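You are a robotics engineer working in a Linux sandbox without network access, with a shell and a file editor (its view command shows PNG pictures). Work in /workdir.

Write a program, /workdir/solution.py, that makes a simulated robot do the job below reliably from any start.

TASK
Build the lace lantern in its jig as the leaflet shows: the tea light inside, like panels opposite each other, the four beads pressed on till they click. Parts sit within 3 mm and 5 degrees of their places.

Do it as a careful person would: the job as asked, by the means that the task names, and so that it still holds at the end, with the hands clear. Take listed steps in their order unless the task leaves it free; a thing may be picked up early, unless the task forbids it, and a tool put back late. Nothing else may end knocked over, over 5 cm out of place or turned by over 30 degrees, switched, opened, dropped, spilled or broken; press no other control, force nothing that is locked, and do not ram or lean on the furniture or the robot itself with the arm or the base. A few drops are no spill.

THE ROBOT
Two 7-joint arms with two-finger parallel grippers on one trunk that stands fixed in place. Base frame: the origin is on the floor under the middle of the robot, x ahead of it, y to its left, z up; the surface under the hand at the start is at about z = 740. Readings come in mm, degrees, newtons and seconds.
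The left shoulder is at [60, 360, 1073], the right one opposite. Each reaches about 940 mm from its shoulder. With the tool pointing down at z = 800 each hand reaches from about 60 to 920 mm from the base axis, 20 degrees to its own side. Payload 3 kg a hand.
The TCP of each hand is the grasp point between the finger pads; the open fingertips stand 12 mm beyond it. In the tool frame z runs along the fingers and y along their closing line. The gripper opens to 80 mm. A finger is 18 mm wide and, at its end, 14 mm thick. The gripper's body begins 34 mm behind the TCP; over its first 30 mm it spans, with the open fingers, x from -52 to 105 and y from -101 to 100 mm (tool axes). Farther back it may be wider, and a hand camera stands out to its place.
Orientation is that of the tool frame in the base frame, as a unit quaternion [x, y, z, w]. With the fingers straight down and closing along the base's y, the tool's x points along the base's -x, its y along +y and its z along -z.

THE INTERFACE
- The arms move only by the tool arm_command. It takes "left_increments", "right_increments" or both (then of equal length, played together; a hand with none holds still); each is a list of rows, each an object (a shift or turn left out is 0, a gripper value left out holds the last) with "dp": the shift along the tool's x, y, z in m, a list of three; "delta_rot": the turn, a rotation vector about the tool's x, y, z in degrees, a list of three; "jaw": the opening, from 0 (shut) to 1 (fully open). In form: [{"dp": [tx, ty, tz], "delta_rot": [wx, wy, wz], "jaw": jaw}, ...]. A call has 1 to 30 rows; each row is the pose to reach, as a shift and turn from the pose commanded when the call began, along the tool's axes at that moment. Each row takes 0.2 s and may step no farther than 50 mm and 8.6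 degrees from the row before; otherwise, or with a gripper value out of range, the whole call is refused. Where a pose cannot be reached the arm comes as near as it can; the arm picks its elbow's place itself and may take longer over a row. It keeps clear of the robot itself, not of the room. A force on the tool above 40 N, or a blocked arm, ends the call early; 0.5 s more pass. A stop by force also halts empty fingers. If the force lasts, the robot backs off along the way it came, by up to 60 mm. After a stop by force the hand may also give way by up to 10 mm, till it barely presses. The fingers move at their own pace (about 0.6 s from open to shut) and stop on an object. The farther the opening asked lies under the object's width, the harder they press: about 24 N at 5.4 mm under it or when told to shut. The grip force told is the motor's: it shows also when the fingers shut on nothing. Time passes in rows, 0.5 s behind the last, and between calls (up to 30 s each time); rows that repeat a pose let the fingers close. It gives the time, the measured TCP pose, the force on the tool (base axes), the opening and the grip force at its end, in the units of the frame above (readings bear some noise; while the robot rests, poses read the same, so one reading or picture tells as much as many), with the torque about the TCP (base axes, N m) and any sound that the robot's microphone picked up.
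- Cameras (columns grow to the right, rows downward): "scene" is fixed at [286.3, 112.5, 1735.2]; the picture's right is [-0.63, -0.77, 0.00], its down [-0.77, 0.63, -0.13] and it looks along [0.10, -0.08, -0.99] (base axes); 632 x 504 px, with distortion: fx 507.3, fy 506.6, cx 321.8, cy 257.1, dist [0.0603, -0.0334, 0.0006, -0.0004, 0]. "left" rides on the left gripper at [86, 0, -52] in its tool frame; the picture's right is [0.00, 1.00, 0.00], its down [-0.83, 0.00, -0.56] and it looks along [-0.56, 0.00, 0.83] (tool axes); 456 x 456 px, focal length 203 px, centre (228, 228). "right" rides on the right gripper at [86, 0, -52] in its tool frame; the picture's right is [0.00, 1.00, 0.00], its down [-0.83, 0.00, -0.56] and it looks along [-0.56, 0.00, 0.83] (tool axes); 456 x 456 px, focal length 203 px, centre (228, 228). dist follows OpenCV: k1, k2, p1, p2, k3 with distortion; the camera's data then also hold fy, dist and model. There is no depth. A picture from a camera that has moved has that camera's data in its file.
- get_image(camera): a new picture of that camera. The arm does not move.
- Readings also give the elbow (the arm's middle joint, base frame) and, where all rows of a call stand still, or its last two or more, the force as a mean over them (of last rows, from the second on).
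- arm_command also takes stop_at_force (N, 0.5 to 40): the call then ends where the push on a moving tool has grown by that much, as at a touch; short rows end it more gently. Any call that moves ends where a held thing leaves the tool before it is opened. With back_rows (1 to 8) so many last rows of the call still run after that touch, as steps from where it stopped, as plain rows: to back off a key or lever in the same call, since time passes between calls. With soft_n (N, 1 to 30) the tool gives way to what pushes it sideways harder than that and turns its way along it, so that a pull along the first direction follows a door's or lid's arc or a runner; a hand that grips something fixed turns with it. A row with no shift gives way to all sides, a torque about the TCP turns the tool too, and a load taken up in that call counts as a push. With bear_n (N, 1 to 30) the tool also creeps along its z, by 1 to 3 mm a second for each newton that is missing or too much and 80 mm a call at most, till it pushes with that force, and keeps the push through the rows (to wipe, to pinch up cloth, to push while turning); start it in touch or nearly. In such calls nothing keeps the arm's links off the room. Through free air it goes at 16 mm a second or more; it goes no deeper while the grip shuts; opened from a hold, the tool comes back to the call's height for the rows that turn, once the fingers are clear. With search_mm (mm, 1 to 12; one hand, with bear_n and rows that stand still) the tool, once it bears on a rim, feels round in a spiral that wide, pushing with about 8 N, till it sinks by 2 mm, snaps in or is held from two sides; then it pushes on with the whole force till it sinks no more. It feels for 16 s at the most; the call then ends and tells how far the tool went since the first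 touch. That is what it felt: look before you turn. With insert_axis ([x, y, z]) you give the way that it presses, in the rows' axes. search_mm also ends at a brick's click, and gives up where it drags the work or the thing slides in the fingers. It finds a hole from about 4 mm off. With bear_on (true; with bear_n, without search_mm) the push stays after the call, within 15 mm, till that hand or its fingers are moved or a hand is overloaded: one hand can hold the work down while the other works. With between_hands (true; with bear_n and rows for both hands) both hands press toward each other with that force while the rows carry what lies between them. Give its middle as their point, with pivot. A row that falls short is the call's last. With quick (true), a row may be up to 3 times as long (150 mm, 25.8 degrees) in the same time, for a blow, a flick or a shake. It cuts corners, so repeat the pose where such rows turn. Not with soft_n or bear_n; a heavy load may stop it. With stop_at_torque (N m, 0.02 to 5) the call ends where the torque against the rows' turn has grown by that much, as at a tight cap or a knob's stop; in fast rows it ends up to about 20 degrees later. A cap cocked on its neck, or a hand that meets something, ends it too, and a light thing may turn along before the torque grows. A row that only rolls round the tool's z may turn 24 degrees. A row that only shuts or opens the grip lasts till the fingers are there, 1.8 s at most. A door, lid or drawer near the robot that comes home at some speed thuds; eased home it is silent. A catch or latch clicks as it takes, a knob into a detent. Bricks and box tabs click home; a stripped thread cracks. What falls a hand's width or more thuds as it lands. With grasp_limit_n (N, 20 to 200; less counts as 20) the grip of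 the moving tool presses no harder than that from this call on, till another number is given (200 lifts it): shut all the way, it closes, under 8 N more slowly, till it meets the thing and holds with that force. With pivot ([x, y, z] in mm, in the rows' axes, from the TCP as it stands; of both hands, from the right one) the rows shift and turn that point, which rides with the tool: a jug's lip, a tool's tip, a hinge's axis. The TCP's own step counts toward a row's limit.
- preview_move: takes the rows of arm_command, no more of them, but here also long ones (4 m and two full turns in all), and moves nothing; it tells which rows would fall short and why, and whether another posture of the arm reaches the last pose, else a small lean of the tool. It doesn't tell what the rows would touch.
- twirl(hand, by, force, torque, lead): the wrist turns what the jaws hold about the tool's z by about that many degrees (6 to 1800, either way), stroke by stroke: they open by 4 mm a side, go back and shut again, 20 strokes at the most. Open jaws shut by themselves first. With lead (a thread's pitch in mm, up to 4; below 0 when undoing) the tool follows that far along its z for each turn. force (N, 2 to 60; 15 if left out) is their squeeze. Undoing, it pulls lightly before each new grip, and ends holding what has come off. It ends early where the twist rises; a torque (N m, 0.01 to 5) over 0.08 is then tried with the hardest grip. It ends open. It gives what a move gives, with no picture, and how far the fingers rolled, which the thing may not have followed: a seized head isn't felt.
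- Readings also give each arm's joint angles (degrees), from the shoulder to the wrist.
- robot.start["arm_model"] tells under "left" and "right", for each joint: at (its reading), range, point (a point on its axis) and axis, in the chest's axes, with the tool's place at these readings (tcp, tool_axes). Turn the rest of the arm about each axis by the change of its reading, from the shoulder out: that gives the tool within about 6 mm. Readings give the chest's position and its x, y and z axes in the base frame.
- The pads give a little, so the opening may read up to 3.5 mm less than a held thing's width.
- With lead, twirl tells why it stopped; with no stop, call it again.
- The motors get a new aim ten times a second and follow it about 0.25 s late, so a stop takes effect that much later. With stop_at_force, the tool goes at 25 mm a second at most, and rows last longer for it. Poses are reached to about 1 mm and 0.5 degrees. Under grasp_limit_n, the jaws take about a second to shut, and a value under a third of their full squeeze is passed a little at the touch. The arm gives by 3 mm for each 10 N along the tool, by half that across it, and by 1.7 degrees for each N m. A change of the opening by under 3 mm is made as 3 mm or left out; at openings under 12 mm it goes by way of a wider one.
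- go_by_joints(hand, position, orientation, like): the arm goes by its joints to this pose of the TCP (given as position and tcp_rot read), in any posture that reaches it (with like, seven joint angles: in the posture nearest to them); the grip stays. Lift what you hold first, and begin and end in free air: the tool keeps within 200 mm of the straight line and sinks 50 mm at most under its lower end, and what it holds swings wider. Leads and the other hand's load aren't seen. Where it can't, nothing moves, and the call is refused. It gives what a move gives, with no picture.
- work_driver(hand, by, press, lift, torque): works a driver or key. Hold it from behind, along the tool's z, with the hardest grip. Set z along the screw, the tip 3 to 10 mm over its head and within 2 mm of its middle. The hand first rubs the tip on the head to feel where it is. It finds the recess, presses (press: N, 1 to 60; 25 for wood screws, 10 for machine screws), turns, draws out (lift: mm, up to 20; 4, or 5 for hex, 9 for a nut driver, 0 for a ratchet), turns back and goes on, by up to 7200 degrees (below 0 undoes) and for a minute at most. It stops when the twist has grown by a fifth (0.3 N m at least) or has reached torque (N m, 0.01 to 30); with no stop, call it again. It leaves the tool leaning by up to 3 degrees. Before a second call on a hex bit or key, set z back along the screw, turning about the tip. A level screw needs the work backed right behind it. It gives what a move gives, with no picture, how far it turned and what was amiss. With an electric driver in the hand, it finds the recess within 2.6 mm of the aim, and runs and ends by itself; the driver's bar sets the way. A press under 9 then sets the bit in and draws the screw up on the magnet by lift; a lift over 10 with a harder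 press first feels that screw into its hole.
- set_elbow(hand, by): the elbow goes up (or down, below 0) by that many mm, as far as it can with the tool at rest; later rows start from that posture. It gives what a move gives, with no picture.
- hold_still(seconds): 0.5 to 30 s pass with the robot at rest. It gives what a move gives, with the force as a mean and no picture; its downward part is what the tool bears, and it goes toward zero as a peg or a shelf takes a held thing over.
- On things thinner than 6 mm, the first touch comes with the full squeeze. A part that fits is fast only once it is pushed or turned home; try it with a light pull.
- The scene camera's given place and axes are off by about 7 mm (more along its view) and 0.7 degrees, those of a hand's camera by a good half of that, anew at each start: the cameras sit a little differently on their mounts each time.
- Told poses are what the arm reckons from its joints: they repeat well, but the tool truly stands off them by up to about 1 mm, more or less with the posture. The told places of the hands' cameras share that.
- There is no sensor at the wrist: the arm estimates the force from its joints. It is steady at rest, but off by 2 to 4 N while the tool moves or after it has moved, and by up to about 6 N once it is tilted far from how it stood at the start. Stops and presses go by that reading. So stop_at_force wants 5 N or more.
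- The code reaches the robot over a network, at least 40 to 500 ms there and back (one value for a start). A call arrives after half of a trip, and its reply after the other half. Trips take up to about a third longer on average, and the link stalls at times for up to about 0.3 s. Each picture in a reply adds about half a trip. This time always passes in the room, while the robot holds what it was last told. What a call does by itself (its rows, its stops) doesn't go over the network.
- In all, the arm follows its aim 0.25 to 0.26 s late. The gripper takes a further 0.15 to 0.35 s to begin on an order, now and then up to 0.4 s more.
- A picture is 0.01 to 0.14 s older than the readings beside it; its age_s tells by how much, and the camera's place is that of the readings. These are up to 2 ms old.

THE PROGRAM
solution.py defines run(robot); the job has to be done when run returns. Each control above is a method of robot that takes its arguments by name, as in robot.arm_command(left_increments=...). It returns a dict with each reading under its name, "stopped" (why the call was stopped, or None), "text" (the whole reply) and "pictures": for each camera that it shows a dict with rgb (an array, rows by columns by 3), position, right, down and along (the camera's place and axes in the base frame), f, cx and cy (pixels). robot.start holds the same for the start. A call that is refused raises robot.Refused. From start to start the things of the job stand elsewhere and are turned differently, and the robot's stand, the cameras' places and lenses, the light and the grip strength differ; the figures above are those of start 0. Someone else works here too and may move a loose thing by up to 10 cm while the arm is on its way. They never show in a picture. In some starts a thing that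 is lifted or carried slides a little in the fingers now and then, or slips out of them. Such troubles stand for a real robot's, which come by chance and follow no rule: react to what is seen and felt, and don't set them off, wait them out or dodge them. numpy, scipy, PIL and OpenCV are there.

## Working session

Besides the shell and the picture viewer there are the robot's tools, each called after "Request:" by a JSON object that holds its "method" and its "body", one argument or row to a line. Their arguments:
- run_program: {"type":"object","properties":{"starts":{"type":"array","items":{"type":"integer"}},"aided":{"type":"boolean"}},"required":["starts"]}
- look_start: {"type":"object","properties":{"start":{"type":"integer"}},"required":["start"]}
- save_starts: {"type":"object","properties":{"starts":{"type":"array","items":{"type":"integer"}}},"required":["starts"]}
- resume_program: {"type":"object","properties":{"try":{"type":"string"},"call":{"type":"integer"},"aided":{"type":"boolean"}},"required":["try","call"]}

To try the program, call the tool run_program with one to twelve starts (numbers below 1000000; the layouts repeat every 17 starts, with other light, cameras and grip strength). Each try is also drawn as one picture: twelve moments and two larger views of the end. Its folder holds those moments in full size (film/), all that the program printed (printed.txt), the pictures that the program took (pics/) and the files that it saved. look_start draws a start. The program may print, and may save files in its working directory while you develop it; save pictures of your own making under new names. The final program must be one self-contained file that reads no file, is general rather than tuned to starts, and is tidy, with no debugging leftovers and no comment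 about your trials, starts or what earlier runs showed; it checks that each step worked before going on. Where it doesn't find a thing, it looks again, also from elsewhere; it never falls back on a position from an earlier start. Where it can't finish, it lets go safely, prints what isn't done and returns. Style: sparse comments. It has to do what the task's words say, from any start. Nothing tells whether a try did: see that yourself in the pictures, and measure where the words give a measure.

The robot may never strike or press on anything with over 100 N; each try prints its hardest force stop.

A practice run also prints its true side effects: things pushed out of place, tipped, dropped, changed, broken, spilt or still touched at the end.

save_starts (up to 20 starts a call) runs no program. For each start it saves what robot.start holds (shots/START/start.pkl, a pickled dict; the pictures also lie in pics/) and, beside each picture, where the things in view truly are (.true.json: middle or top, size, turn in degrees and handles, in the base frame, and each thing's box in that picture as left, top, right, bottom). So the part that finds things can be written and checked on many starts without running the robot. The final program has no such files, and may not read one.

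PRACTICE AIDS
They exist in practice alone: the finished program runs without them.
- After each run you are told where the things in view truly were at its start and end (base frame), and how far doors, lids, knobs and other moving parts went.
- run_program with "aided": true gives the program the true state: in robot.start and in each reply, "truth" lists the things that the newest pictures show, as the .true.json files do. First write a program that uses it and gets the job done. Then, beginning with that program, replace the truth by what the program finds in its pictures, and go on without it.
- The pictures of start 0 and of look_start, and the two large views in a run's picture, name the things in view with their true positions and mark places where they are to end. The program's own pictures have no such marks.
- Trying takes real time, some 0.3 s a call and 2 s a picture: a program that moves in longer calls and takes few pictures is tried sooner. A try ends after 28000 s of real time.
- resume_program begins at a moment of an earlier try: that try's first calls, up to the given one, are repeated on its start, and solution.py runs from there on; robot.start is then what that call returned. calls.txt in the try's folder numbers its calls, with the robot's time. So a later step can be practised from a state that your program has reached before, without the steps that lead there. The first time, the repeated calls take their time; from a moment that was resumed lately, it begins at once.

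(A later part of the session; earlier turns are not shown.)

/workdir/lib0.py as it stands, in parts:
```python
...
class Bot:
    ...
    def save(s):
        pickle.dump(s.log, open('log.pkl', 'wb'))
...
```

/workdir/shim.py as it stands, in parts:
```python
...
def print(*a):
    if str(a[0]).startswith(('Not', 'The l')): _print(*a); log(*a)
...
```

View /workdir/m44a.png

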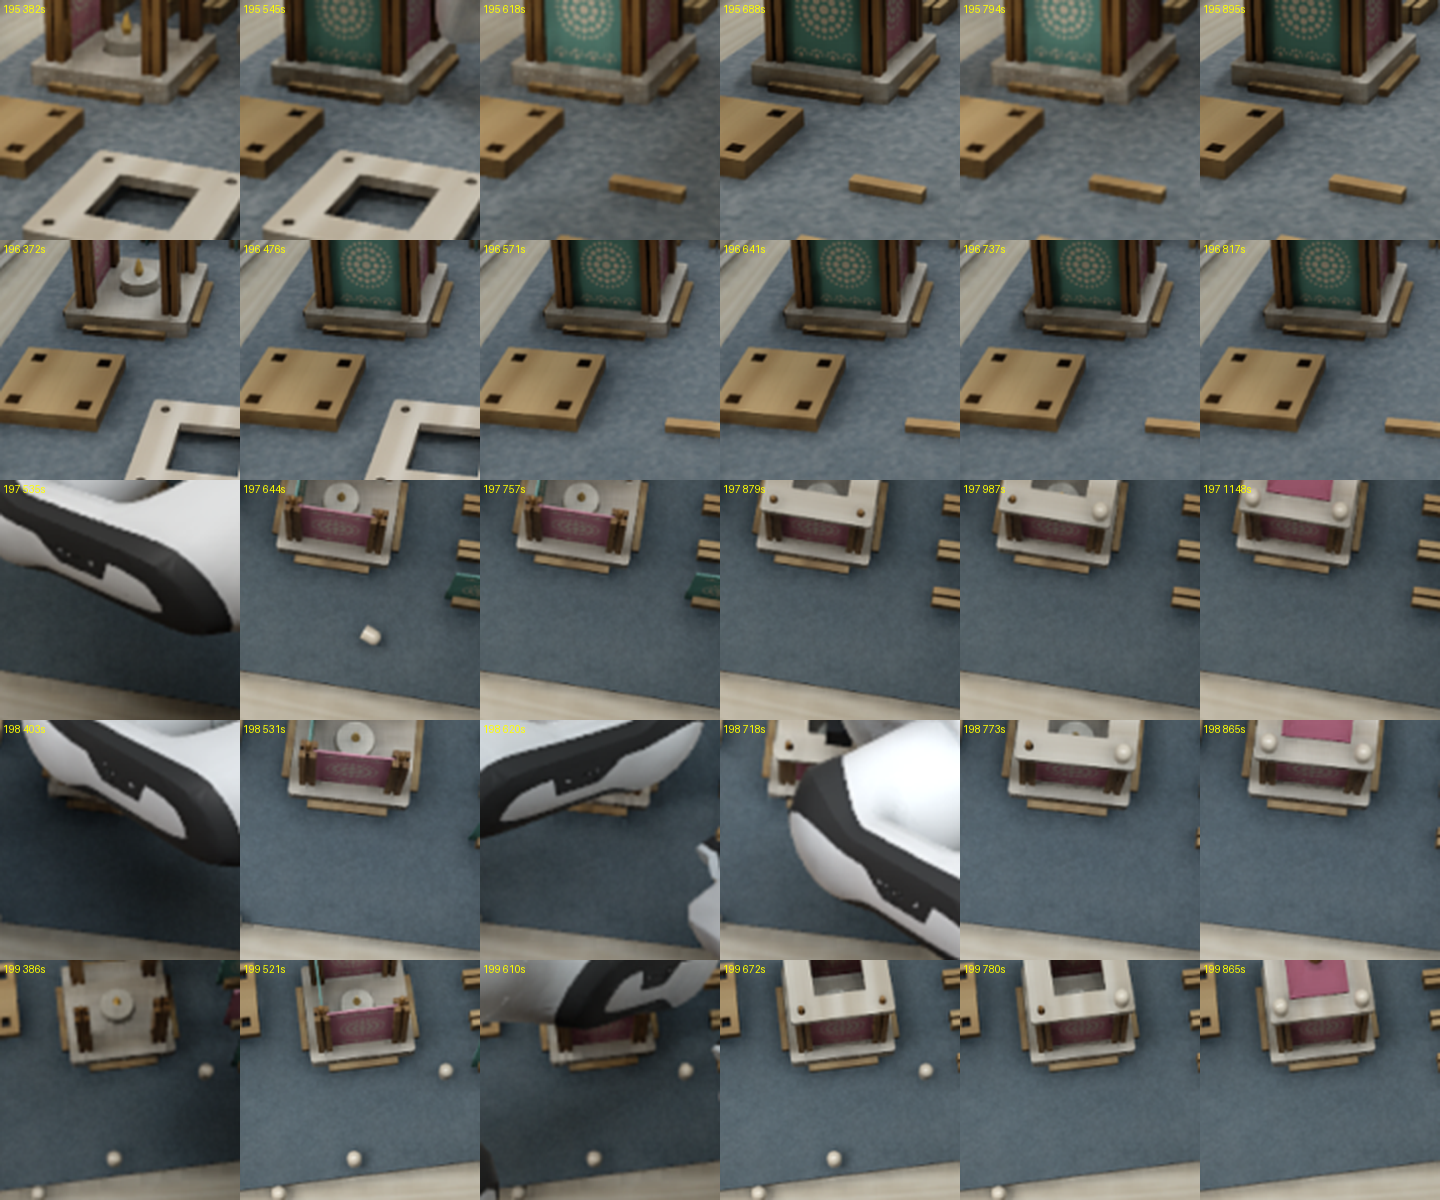

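View /workdir/m44b.png

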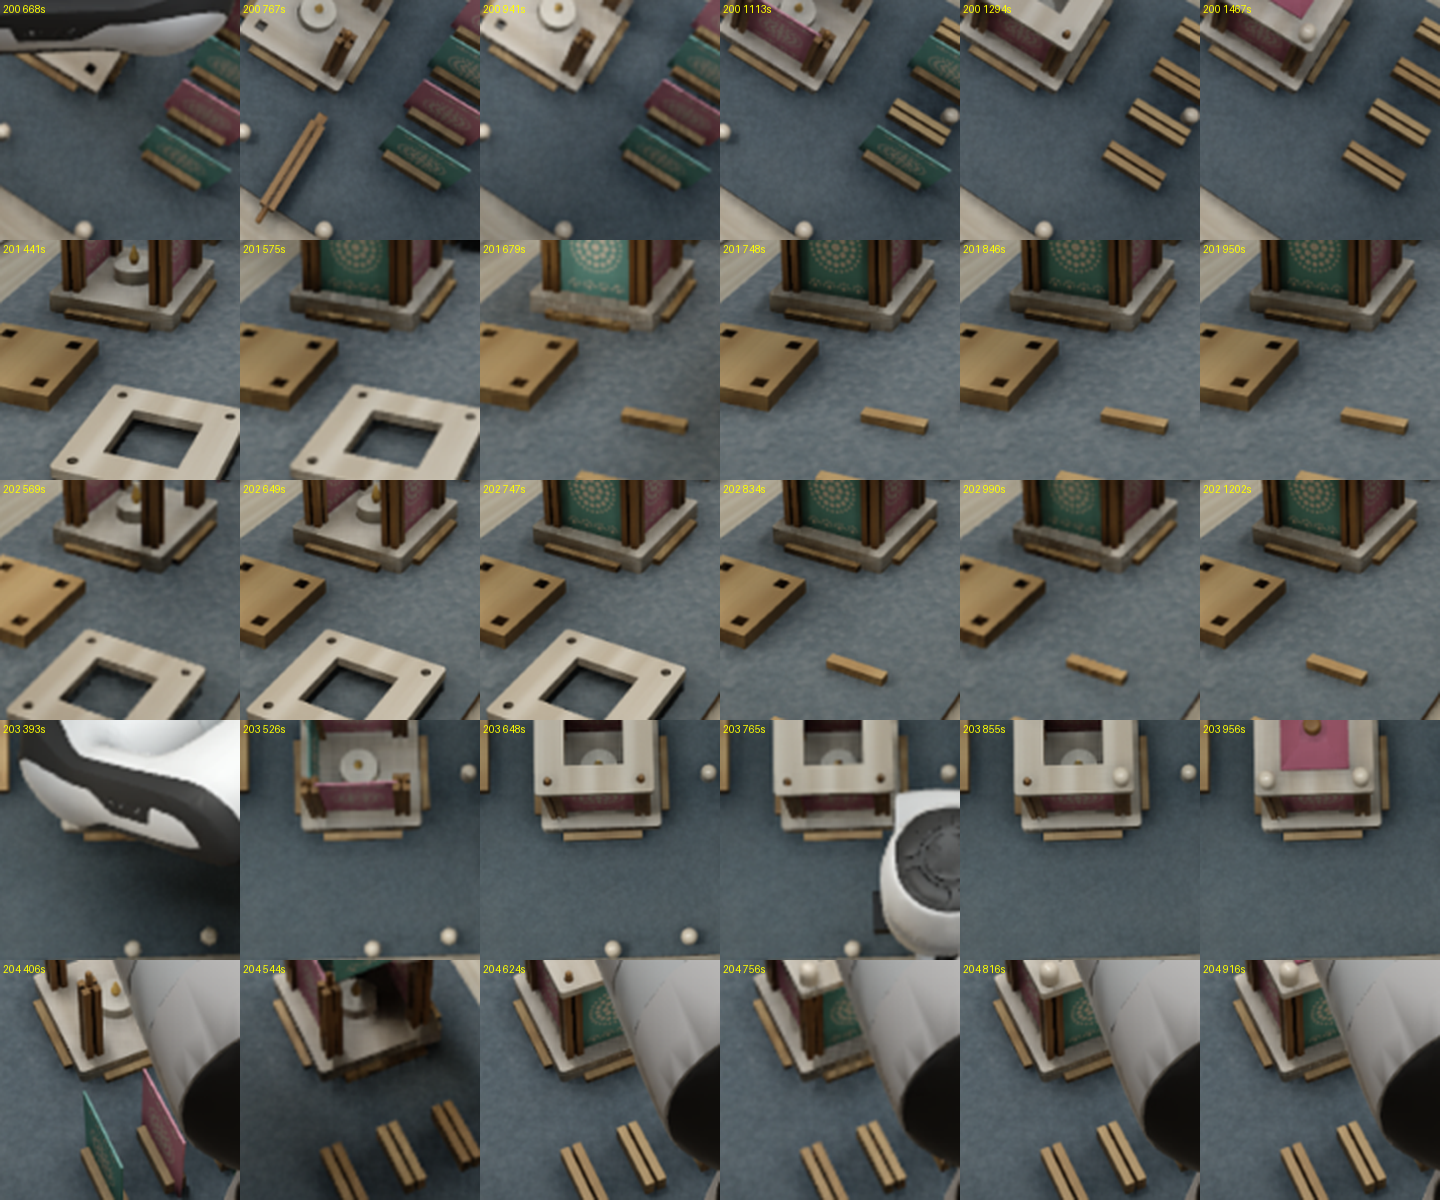

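View /workdir/runs/044_start197/film.png

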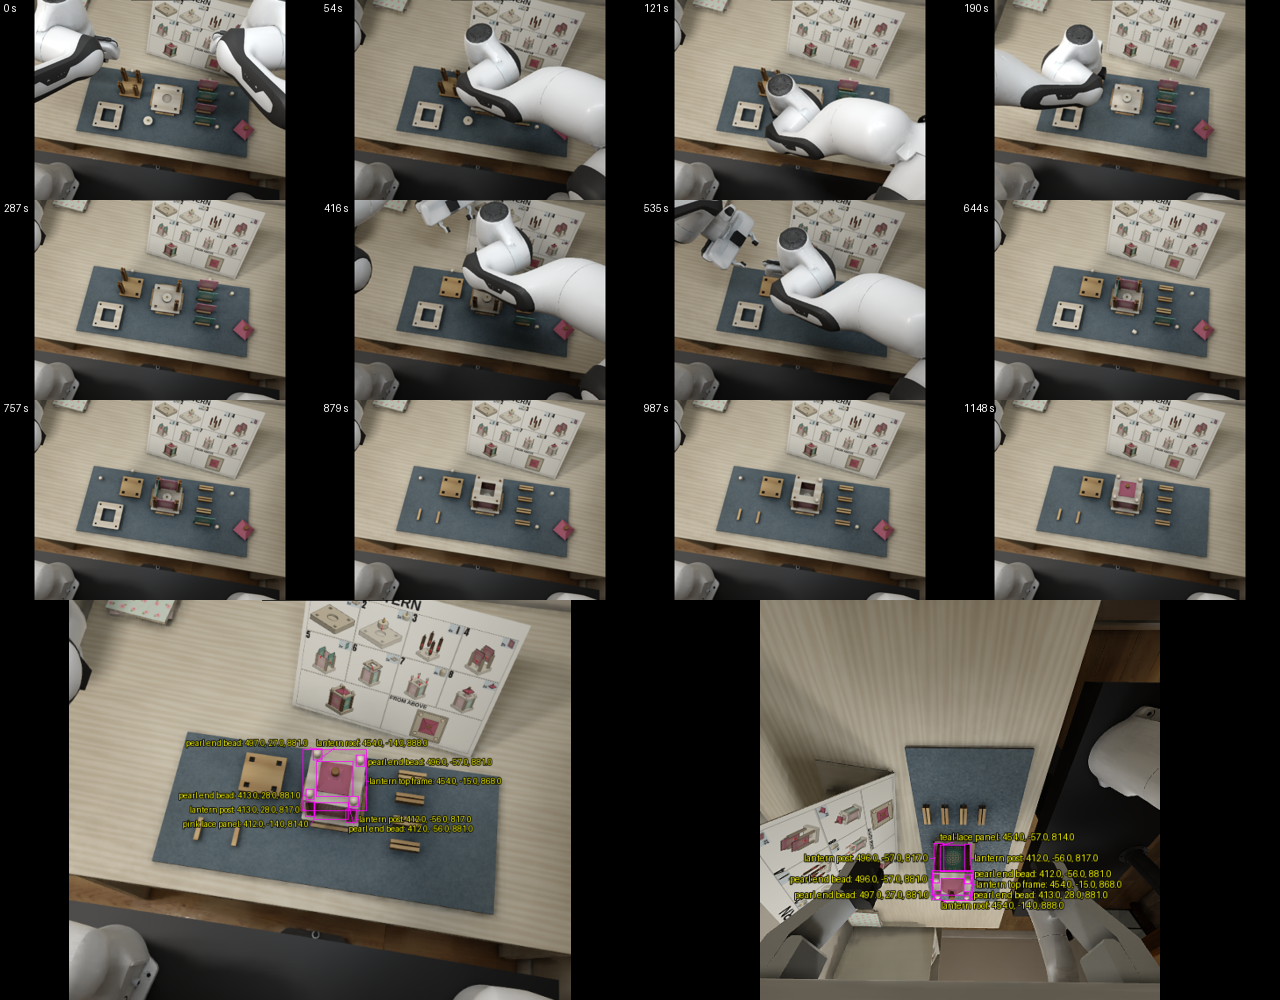

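View /workdir/runs/044_start202/film.png

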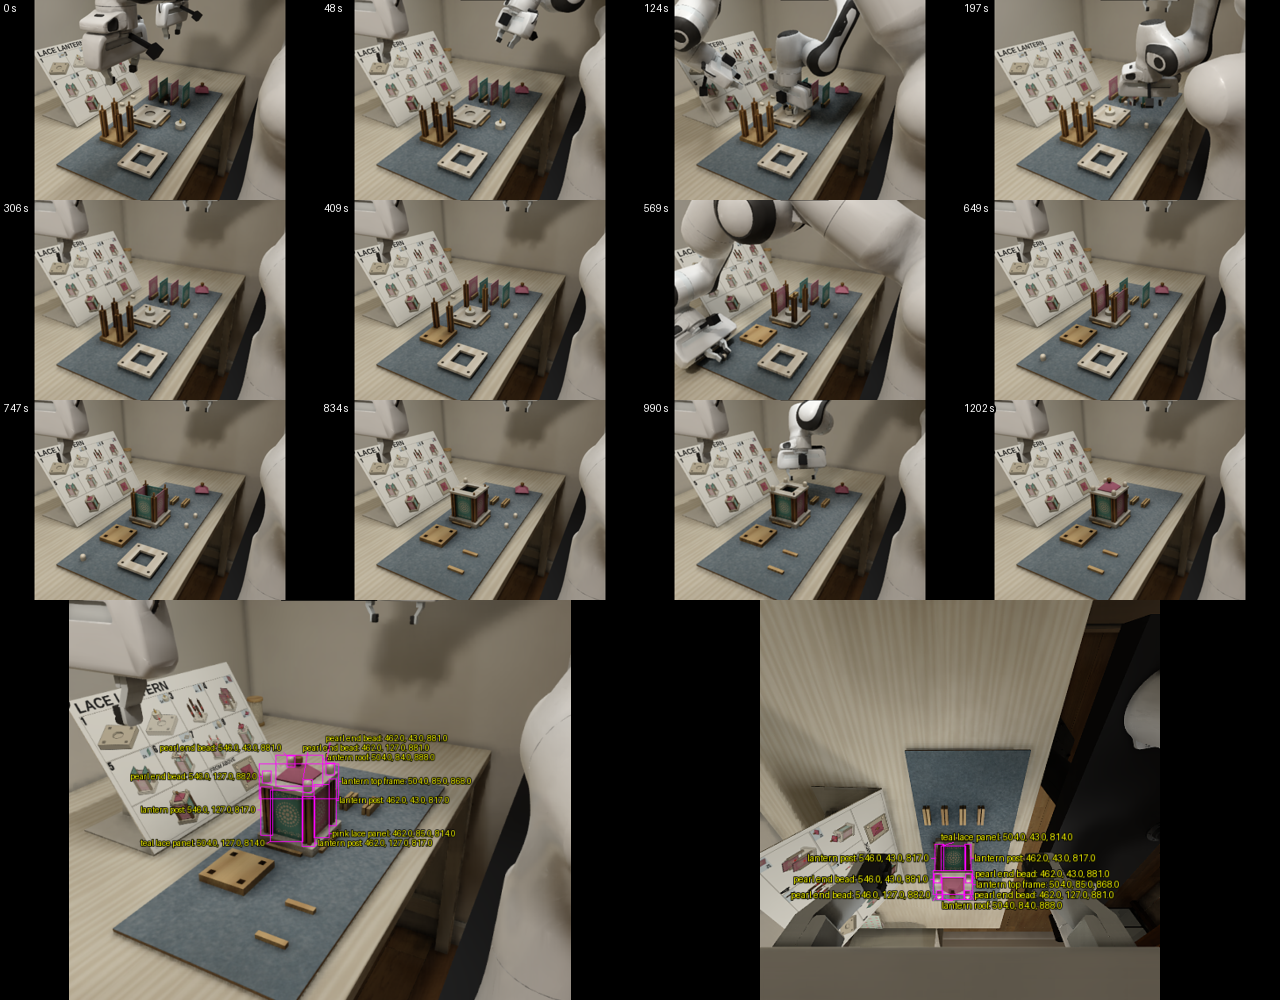

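```bash
cd /workdir && sed -n 1464,1942p solution.py
```

```text
# The job

# How far beside the measured seat a part is offered, attempt by attempt.
PROBES = ((0, 0), (0, 0), (0, 1), (0, -1), (1.5, 0), (-1.5, 0), (0, 1.8), (0, -1.8))


def camera_on(target, distance, yaw, lean):
    """The tool pose from which the camera sees the target clear of the fingers."""
    pose = tool_pose((0, 0, 0), yaw, lean)
    return at(*(target - placed(pose, CAMERA[:3, 3] + distance * np.array([-0.375, 0, 0.927])))) @ pose


class Job:
    def __init__(self, robot):
        self.robot, self.readings = robot, dict(robot.start)
        self.arms = [Arm(robot, self.readings, 'left', 1), Arm(robot, self.readings, 'right', -1)]
        self.table = Table()
        self.overview, self.vain_hunts, self.doubted = None, collections.Counter(), []

    def other(self, arm):
        return self.arms[arm is self.arms[0]]

    def look(self, arm):
        picture = self.robot.get_image(camera=arm.name)['pictures'][arm.name]
        return View(picture, arm, [(each, each.told @ hand_boxes(each.opening)) for each in self.arms])

    # Moving

    def move(self, arm, end, opening=80):
        opening = arm.opening if arm.load else opening
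        for whim, margin in ((0, 15), (0, 7), (1, 12), (2, 7), (0, 3)):
            if apart(end, arm.pose) < 3 and abs(opening - arm.opening) < 4:
                return
            router = Router(arm, self.other(arm), self.table.obstacles(arm.load), max(opening, arm.opening), margin)
            way = router.find(end, whim)
            if not way:
                continue
            with contextlib.suppress(Refusal):
                if way[0].cost:
                    arm.go(way[0].pose, step=30)
                for stop in way[1:]:
                    arm.swing(stop.pose, stop.joints, 3 * (margin < 15))
                if not arm.load and abs(opening - arm.opening) > 3:
                    arm.set_jaw(opening)
                if apart(end, arm.pose) > 3:
                    arm.go(end, step=30)
                return
        raise Setback('the arm finds no way there')

    def travel(self, arm, end, opening=80):
        self.move(self.other(arm), self.other(arm).home)
        self.move(arm, end, opening)

    def withdraw(self):
        outer, inner = sorted(self.arms, key=lambda arm: -arm.side * arm.pose[1, 3])
        with contextlib.suppress(Setback):
            self.move(outer, outer.home)
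        self.move(inner, inner.home)
        self.move(outer, outer.home)
        return True

    def watch(self, holder, end):
        """Brings the idle hand to where it sees best how the part sits between the other hand's pads."""
        arm, part, tool = self.other(holder), holder.load, holder.pose
        part.pose, obstacles = tool @ holder.grip, self.table.obstacles(part)
        target = placed(0.7 * part.pose + 0.3 * end @ holder.grip, part.shape.middle / 2)
        poses = np.array([camera_on(target, distance, -yaw * arm.side, lean) for yaw in range(-15, 136, 15)
                          for distance, lean in ((240, 45), (270, 30), (290, 48), (305, 48), (335, 38), (380, 25))])
        poses = poses[np.isfinite(arm.strain(poses))]
        descent = raised(end, np.linspace(0, (tool - end)[2, 3] + 10, 3))
        busy = holder.bodies(holder.postures(descent, holder.joints), 50).reshape(-1, 4, 4)
        bodies, merits = arm.bodies(arm.postures(poses)), []
        poses = poses[(clearance(bodies, busy, 60.0) > BERTH + 3) & (clearance(bodies, obstacles) > 18)]
        for pose in poses:
            camera = Camera(pose @ CAMERA, np.r_[tool @ hand_boxes(holder.opening), pose @ hand_boxes(80)])
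            points, _, _, length, gradient = camera.edges(part.shape, part.pose, self.table.things(part))
            slopes = jacobian(tool, points, gradient)[:, [0, 2, 4]]
            merits.append(np.linalg.slogdet(slopes.T * length @ slopes + np.eye(3))[1])
        for k in np.argsort(merits - arm.strain(poses) / 4)[::-1][:8]:
            with contextlib.suppress(Setback):
                self.move(arm, poses[k])
                if holder.reaches(end):
                    return
        self.move(arm, arm.home)

    # Looking round

    def tour(self, arm, stops):
        views = []
        for pose in stops:
            with contextlib.suppress(Setback):
                self.travel(arm, pose)
                views.append(self.look(arm))
        return views

    def views_of(self, target, distance):
        arm, obstacles, stops = self.arms[int(target[1] < 0)], self.table.obstacles(), []
        things = self.table.things()
        things = things[clearance(things[:, None], (at(*target) @ column(1, -1, 1))[None]) > 3]
        for yaw in (55, -5, -65, -125):
            poses = np.array([camera_on(target, distance + more, yaw * arm.side, lean)
                              for more in (0, 40, 80, 130) for lean in (10, -10, 25)])
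            roomy = clearance(poses[:, None] @ hand_boxes(80), obstacles, 25.0) > 20
            poses = poses[roomy & np.isfinite(arm.strain(poses))]
            eyes = (poses @ CAMERA)[:, :3, 3]
            stops += [pose for pose, eye in zip(poses, eyes) if first_hit(eye, (target - eye)[None], things)[0] > 1][:1]
        if len(stops) < 2:
            stops += [camera_on(target, 330, yaw * arm.side, -15) for yaw in (0, -90)]
        return self.tour(arm, stops)

    def find_base(self):
        views, found = [], []
        for (x, y), arm in itertools.product(((540, 200), (470, 140), (620, 260)), self.arms):
            pose = inv(arm.kit) @ tool_pose((x, y * arm.side, 1120), 0, -20)
            arm.go(at(z=(pose - arm.pose)[2, 3]) @ arm.pose)
            arm.swing(pose, arm.postures(pose[None])[0])
            views.append(self.look(arm))
            found += [pose for pose in [base_in(views[-1])] if pose is not None]
            for one, other in itertools.combinations(found, 2):
                if apart(one, other) < 25 and arm is self.arms[1]:
                    for each in self.arms:
                        each.kit = each.kit @ twist((untwist(one) + untwist(other)) / 2)
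                    return views
        raise Setback('the base is not to be seen')

    def prepare(self):
        self.table = Table()
        views = self.find_base()
        unknown = [box(-250, 150, -400, 400, MAT_Z, 115), box(150, 400, -400, 400, MAT_Z, 60),
                   box(240, 400, -400, 400, 60, 240)]
        self.table.fixtures += unknown
        for arm in self.arms:
            stops = [tool_pose((x, y * arm.side, z), 0, lean)
                     for x, y, z, lean in ((30, 230, 230, -20), (100, 165, 215, -34), (30, 90, 230, -20))]
            stops += [camera_on(np.zeros(3), 240, yaw * arm.side, lean) for yaw, lean in ((65, -5), (0, 20), (-70, -5))]
            stops += [camera_on(80 * UP, 300, -50 * arm.side, 30)]
            views += self.tour(arm, stops)
            own = [view for view in views if view.arm is arm]
            calibrate(arm, own)
            if len(own) < 5 or outline_score(BASE, np.eye(4)[None], own, 1.2)[0] < 0.4:
                raise Setback('the camera does not see the base well')
        del self.table.fixtures[-len(unknown):]
        self.table.survey(views)
        for arm, idle in (self.arms, self.arms[::-1]):
            arm.bounds = np.r_[WALLS, grown(idle.bodies(idle.postures(idle.home[None]))[0], 15)]
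        return True

    def examine(self, name, place, hints=()):
        radius = SHAPES[name].radius
        views = self.views_of(place, 110 + 2.5 * radius)
        hints = [pose for pose in hints if norm(placed(pose, SHAPES[name].middle) - place) < 2 * radius + 30]
        return self.table.spot(name, views, around(place, 25 + radius), 1, True, hints)

    def sightings(self, name, leads, hints):
        """Matches of a missing part at the leads, and then all over the table from there outward."""
        for place in leads:
            yield from self.examine(name, place, hints)
        likely = leads[0] if leads else UP
        for place in sorted(grid([-120, 110], [-280, -95, 95, 280], [10]), key=lambda place: norm(place - likely)):
            views = self.views_of(place, 260)
            for part in self.table.spot(name, views, around(place, 150), 2, True):
                yield from self.examine(name, part.middle, [part.pose])

    def admit(self, sightings):
        """Takes the first clear sighting of a part, or else the best fair one; tells whether there was one."""
        seen = self.table.ghosts = []
        for part in sightings:
            seen.append(part)
            if part.score > CLEAR + 0.03:
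                break
        self.table.ghosts = []
        best = max(seen, key=lambda part: part.score, default=None)
        if not best or best.score < KINDS[best.name].least:
            return False
        best.sure = True
        self.table.parts.append(best)
        return True

    def take_stock(self, needed, seat):
        """Makes sure of doubtful parts and looks for missing ones, since they may lie in the way."""
        table, before = self.table, self.overview
        self.withdraw()
        self.overview = self.robot.get_image(camera='scene')['pictures']['scene']
        for part in [part for part in table.parts if not part.sure]:
            table.parts.remove(part)
            if not self.admit(self.examine(part.name, part.middle, [part.pose])):
                table.forget(part)
        for name, kind in KINDS.items():
            urgent = name == needed and not table.loose(name)
            while table.count(name) < kind.count and (name in table.lost or self.vain_hunts[name, urgent] < 1 + urgent):
                leads, hints, lost = [], [seat] * (name == needed), table.lost.pop(name, None)
                if lost and before:
                    vacated = grown(lost.pose @ lost.shape.boxes, 12)
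                    leads = changed_places(before, self.overview, self.arms[0].kit, table.obstacles(), vacated)[:3]
                    leads += lost.trail + [lost.middle]
                    hints.append(lost.pose)
                leads += [placed(seat, kind.shape.middle)] * (name == needed)
                self.vain_hunts[name, urgent] += not self.admit(self.sightings(name, leads, hints))

    def lantern_views(self):
        views = [self.look(arm) for arm in self.arms]
        for view in views:
            anchor(view, self.table.things(self.table.base))
        return views

    # Taking a part

    def take(self, plan):
        arm, part, table = plan.arm, plan.part, self.table
        arm.mishaps.append(plan.grasp)
        self.travel(arm, hovering(plan.grasp), plan.opening)
        views = [self.look(arm)]
        score, pose = table.follow(part, views, 1.5)
        rest = at(*-part.pose[:2, 3], -ground(part.middle, table.mat)) @ part.pose
        nearby = resting_poses(part.shape, rest, views, around(part.middle, 40 + part.shape.radius), table.mat)
        nearby = search(part.shape, nearby, views, table.things(part))
        elsewhere = any(other > score + 0.15 and misfit(part.shape, there, pose)[1] > 4 for other, there in nearby)
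        if elsewhere or score < 0.4 * min(part.score, 0.6):
            if all(norm(part.middle - place) > 4 for place in self.doubted):
                self.doubted.append(part.middle)
                table.forget(part)
                raise Setback('it is no longer where it was')
            pose = part.pose
        shift = placed(pose, part.shape.middle) - part.middle
        pose = at(*np.clip(shift[:2], -4, 4)) @ part.pose if part.shape.round or pose[2, 2] < 0.99 else pose
        grasp, part.pose = pose @ inv(part.pose) @ plan.grasp, pose
        arm.go(hovering(grasp))
        part.sure, unloaded = False, arm.bearing
        descent = [hovering(grasp, distance) for distance in (35, 30, 25, 20, 15, 10, 6, 4, 2.5, 1, 0)]
        if arm.play(descent, stop_at_force=8) and arm.pose[2, 3] > grasp[2, 3] + 2:
            raise Setback('the hand met something on the way down')
        for relief in (0, 1.5, 2.5):
            arm.settle(np.zeros(3), grasp[:3, 3] + relief * UP, 1.0, 1.0)
            if arm.bearing < unloaded + 4:
                break
        if shortfall(plan.width):
            arm.lower(4.5, 5, 1)
        arm.set_jaw(0)
        if not max(plan.width - 4, 0.5) < arm.opening < plan.width + (2.5 if pose[2, 2] > 0.5 else 6):
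            arm.set_jaw(plan.opening)
            raise Setback('the fingers did not get it')
        arm.pinch = inv(grasp) @ pose
        arm.grip = arm.squared(inv(arm.pose) @ pose)
        arm.load, arm.origin, part.sure = part, pose, True
        arm.mishaps.pop()

    def carry(self, arm, pose):
        arm.lift(16, 8)
        self.travel(arm, pose @ inv(arm.grip))

    def release(self, arm):
        arm.load.pose = arm.pose @ arm.grip
        arm.set_jaw(max(arm.opening + 12, 14))
        arm.lift(45)

    def put_down(self, arm, pose):
        part, arm.grip = arm.load, arm.squared(arm.grip)
        self.carry(arm, at(z=40) @ pose)
        arm.lower(44, 6)
        if part.name in WALLING and (arm.pose @ arm.grip - pose)[2, 3] > 10:
            arm.feel_in()
        self.release(arm)
        part.sure = False

    def move_into_the_open(self, part, seat):
        """Tells whether the hand could get at the part."""
        plan = plan_into_the_open(self.arms, self.table, part, seat)
        if plan:
            self.take(plan)
            self.put_down(plan.arm, plan.goal)
        return bool(plan)

    def nudge(self, part):
        """Pushes a part out of a corner where the fingers cannot close on it; tells whether there was a way."""
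        plan = plan_nudge(self.arms, self.table, part)
        part.sure = False
        if plan:
            arm, opening, start, end, pose = plan
            arm.mishaps.append(start)
            self.travel(arm, at(z=40) @ start, opening)
            if arm.play(arm.path(start, step=5), stop_at_force=7):
                raise Setback('the hand met something')
            if 'panel' in part.name:
                arm.lower(5, 5, 1)
            shift = (end - start)[:3, 3]
            if not arm.play(arm.path(at(*shift) @ arm.pose, step=3), stop_at_force=9):
                part.pose = pose
            arm.go(at(*UP - 3 * unit(shift)) @ arm.pose)
            arm.lift(45)
        return bool(plan)

    def make_room(self):
        """Moves a part that the lantern would hem in, if the hand can get at one; tells whether it did."""
        for name in TOPPING:
            seat = dict(STEPS)[name]
            for part in self.table.loose(name):
                if part.hemmed is None:
                    part.hemmed = hemmed_in(self.arms, self.table, part, seat)
                if part.hemmed and self.move_into_the_open(part, seat):
                    return True
        return False

    # Setting it in

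    def measure(self, arm):
        part, tool = arm.load, arm.pose
        part.pose = tool @ arm.grip
        near, far = views = self.lantern_views()[::arm.side]
        self.table.tie_to_frame(near, far)
        part.pose = tool @ at(y=(near.pose - near.reckoned)[:3, 3] @ tool[:3, 1]) @ arm.squared(arm.grip)
        part.pose = self.table.held_pose(part, tool, views)
        arm.grip = inv(tool) @ part.pose
        return views

    def start_panel(self, arm, goal, side):
        """One lower corner into its groove, then the other, so that the panel's length need not fit at once."""
        def tool(x, z, tilt):
            return goal @ at(side * (37.5 + x), 0, POST_TOP + z, 0, side * tilt) @ at(-side * 37.5) @ inv(arm.grip)
        start, corner = tool(-1.2, 2.5, 3.5), placed(arm.grip, [side * 15, 0, 0])
        arm.go(at(z=2) @ start, start)
        arm.settle(corner, placed(start, corner), 0.4, 1.0)
        stops = [tool(-1.2, -2, 3.5), tool(1, -2.5, 3.5), tool(1, -8, 3.5), tool(0, -14, 0)]
        return not arm.play(arm.path(*stops, step=1.6, turn=0.9), stop_at_force=5)

    def insert(self, arm, goal, attempt):
        """Lowers the held part into its seat; tells whether it went all the way."""
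        name, depth = arm.load.name, KINDS[arm.load.name].depth

        def height():
            return (arm.pose @ arm.grip)[2, 3] - goal[2, 3] - shortfall(arm.opening)
        arm.snapped = False
        if 'panel' in name:
            if not self.start_panel(arm, goal, np.sign(goal[:3, 0] @ arm.pose[:3, 0]) * (-1) ** attempt):
                return False
            arm.lower(height() - 5, 10, 4)
            arm.lower(min(height(), 8) + 4, 7)
        else:
            arm.go(at(z=depth + 3) @ goal @ inv(arm.grip))
            arm.settle(arm.grip[:3, 3], goal[:3, 3] + (depth + 3) * UP, 0.4, 1.0)
            arm.lower(height() + 5, 6)
        if name in ('post', 'bead') and height() > 6 and not arm.snapped:
            arm.feel_in()
        if name == 'bead':
            for force in (20, 30):
                if height() < 6 and not arm.snapped:
                    arm.lower(0.4 * force + 2, force)
            return arm.snapped or height() < 3
        return height() < (20 if 'panel' in name else min(depth / 3, 4))

    def set_in(self, arm, seat):
        part, kind = arm.load, KINDS[arm.load.name]
        self.carry(arm, at(z=kind.depth + 32) @ seat)
        self.watch(arm, at(z=shortfall(arm.opening)) @ seat @ inv(arm.grip))
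        for attempt, aside in enumerate(PROBES):
            self.measure(arm)
            seat = misfit(part.shape, part.pose, seat)[0]
            blocked = arm.play(arm.path(at(z=kind.depth + 7) @ seat @ inv(arm.grip), step=6), stop_at_force=10)
            goal = self.table.goal(part, seat, self.measure(arm))
            if not blocked and self.insert(arm, goal @ at(*aside), attempt):
                if part.name == 'roof':  # Takes up the play of the plug, the pins and the posts toward the middle.
                    arm.settle(arm.grip[:3, 3], seat[:3, 3], 0.7, 2.0)
                return
            arm.lift(seat[2, 3] + kind.depth + 20 - (arm.pose @ arm.grip)[2, 3], 10)
        raise Setback('it would not go in')

    def press_home(self, arm, part):
        """Pushes a bead that sits on its pin, or a panel that stands in its grooves, home with the fingertips."""
        bead, heading = part.name == 'bead', np.degrees(np.arctan2(*part.pose[1::-1, 1]))
        top = placed(part.pose, 2 * part.shape.middle)
        above = top + (17 if bead else 17 + shortfall(75)) * UP
        tips = np.array([tool_pose(above, heading + yaw) for yaw in range(0, 360, 45 if bead else 180)])
        tip = tips[np.argmin(arm.strain(tips))]
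        self.travel(arm, at(z=20) @ tip, 0)
        arm.go(tip, step=8)
        for force in (20, 32) if bead else (7,):
            if not arm.snapped:
                arm.lower(arm.pose[2, 3] - top[2] - 12 + 0.4 * force, force)
        arm.lift(45)

    def fetch(self, name, seat):
        """Takes the handiest part of a kind, and gives the plan for it; or else makes one handier."""
        table, loose = self.table, self.table.loose(name)
        if not loose:
            raise Setback('it is not to be found')

        def planned(part, pose):
            return best_plan(self.arms, part, pose, seat, table.obstacles(part))

        def bother(plan):
            """A part that lies where the lantern is to stand comes first."""
            carrying = norm(plan.part.middle - seat[:3, 3]) / 100 * (name == 'bead')
            return not plan.part.overlaps(column(60, MAT_Z, 150)[None]), plan.cost + carrying

        for part in loose:
            if 'panel' in name and part.pose[2, 2] < 0.99:  # A panel may go in either way up.
                ends = part.pose, part.pose @ at(z=96, pitch=180)
                part.pose = min(ends, key=lambda pose: (planned(part, pose).cost, -pose[2, 2]))
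        for plan in sorted((planned(part, part.pose) for part in loose), key=bother):
            if plan.cost > (8 if name == 'bead' else 15) and self.move_into_the_open(plan.part, seat):
                return None
            if np.isfinite(plan.cost):
                self.take(plan)
                return plan
            if self.nudge(plan.part):
                return None
            if plan.part.overlaps(grown(seat @ SHAPES[name].boxes, 2)):
                break
        raise Setback('the hand cannot get at it')

    def fit_part(self, name, seat, attempt):
        """One try at a step; tells whether it is done."""
        table = self.table
        self.take_stock(name, seat)
        for part in table.loose(name):
            if np.less(misfit(part.shape, part.pose, seat)[1:], (2.0, 3.0)).all() and name != 'bead':
                part.seat = seat
                return True
        if name in WALLING and attempt < 8 and self.make_room():
            return False
        plan = self.fetch(name, seat)
        if not plan:
            return False
        arm, part = plan.arm, plan.part
        arm.mishaps.append(plan.goal @ inv(arm.grip))
        self.set_in(arm, plan.goal)
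        arm.mishaps.pop()
        self.release(arm)
        proud, part.pose, part.sure = (part.pose - seat)[2, 3] > 3, plan.goal, False
        if ('panel' in name and proud) or (name == 'bead' and not arm.snapped):
            self.press_home(arm, part)
        part.seat = plan.goal
        part.sure = arm.snapped if name == 'bead' else table.sits(part, self.lantern_views())
        if not part.sure:
            raise Setback('it does not sit in its place')
        return True

    def free_the_hands(self):
        for arm in self.arms:
            if arm.load and arm.dropped:
                arm.load.pose, arm.load.trail = arm.origin, [arm.pose[:3, 3] * (1, 1, 0)]
                self.table.forget(arm.load)
                arm.load = None
            if arm.load:
                self.put_down(arm, arm.origin)

    def let_go(self):
        for arm in self.arms:
            with contextlib.suppress(Setback):
                if arm.load:
                    arm.lower(arm.pose[2, 3] - TABLE_Z, 6, 4)
                    self.release(arm)
            arm.load = None

    def persist(self, title, step):
        troubles = collections.Counter()
        for attempt in range(24):
            try:
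                self.free_the_hands()
                if step(attempt):
                    return True
            except (Setback, ValueError, IndexError) as trouble:
                print(f'{title}: {trouble}')
                troubles[str(trouble)] += 1
                if troubles[str(trouble)] == 5:
                    break
        return False

    def build(self):
        steps = list(STEPS)
        if self.persist('survey', lambda attempt: self.prepare()):
            while steps and self.persist(steps[0][0], functools.partial(self.fit_part, *steps[0])):
                del steps[0]
        if not self.persist('clearing the hands', lambda attempt: self.withdraw()):
            self.let_go()
        print('Not done: ' + ', '.join(name for name, _ in steps) if steps else 'The lantern is built.')


def run(robot):
    Job(robot).build()
```

```bash
cd /workdir && python3 - <<'EOF'
import glob, numpy as np
from PIL import Image, ImageDraw
def tile(f, box=None, size=(700,558)):
    im=Image.open(f).convert('RGB')
    if box: im=im.crop([int(b*s) for b,s in zip(box,im.size*2)])
    im=im.resize(size,Image.LANCZOS); ImageDraw.Draw(im).text((4,4),f.replace('runs/044_',''),fill=(255,255,0)); return np.array(im)
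fs=sorted(glob.glob('runs/044_start197/film/*.png'))
print(Image.open(fs[0]).size)
t=[tile(fs[i],(0.12,0.25,0.92,0.85),(700,420)) for i in (4,7,8,9)]
Image.fromarray(np.vstack([np.hstack(t[:2]),np.hstack(t[2:])])).save('m44c.png')
t=[]
for s,i in ((196,6),(196,7),(200,9),(203,7),(201,6),(201,7)):
    t.append(tile(sorted(glob.glob(f'runs/044_start{s}/film/*.png'))[i],(0.2,0.2,0.9,0.85),(500,372)))
Image.fromarray(np.vstack([np.hstack(t[:3]),np.hstack(t[3:])])).save('m44d.png')
EOF
grep -c . runs/044_start197/calls.txt; cmp solution.py runs/044_start204/solution.py && echo same
```

```text
(640, 400)
634
same
```

View /workdir/m44c.png

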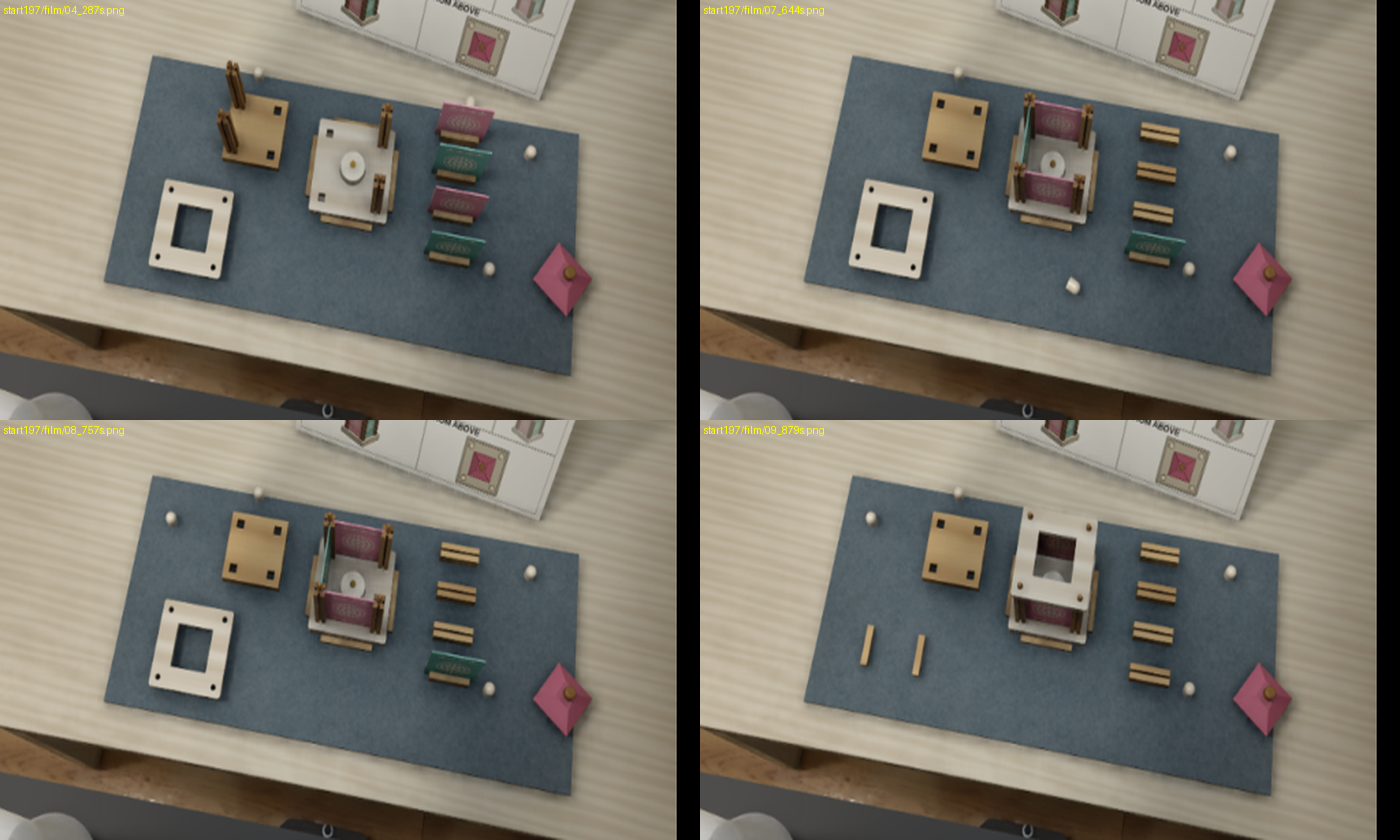

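View /workdir/m44d.png

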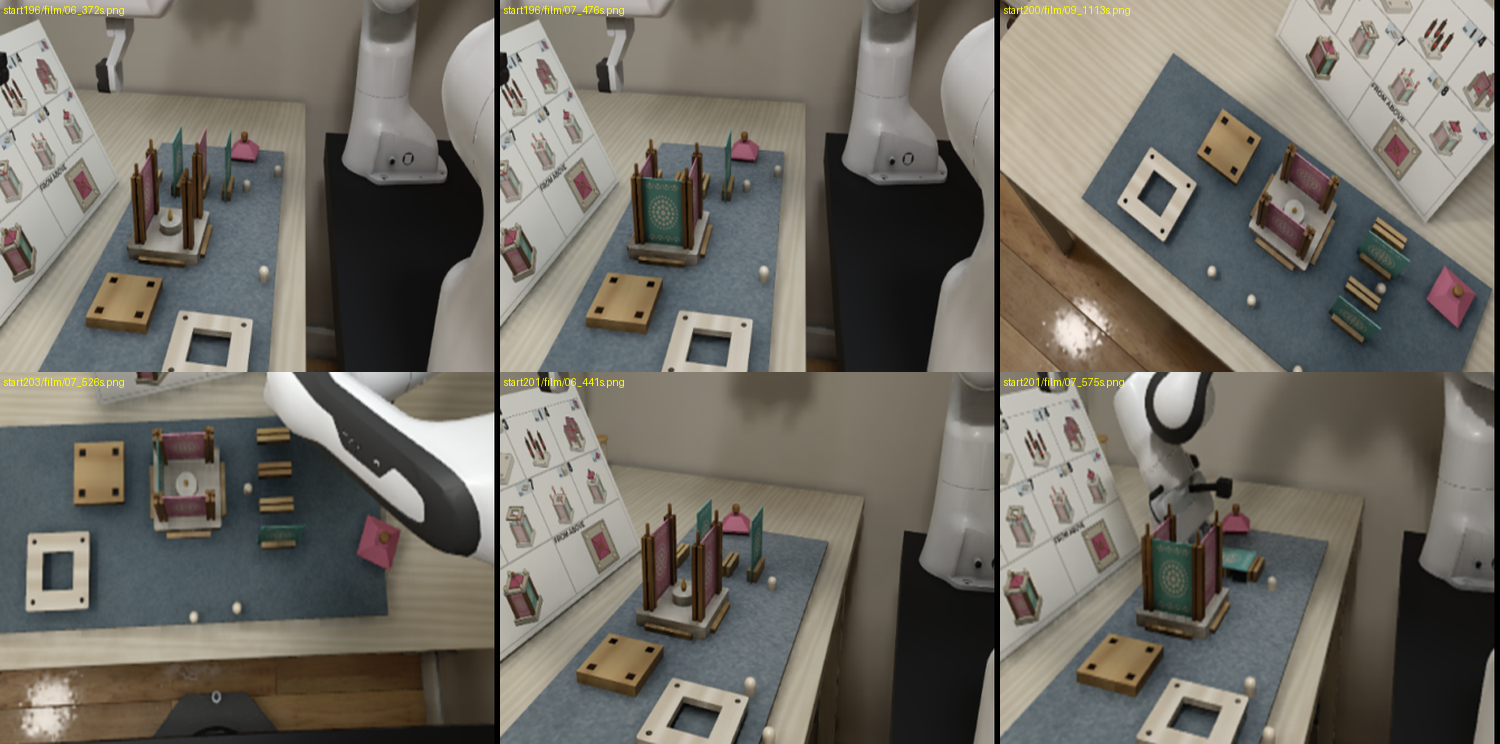

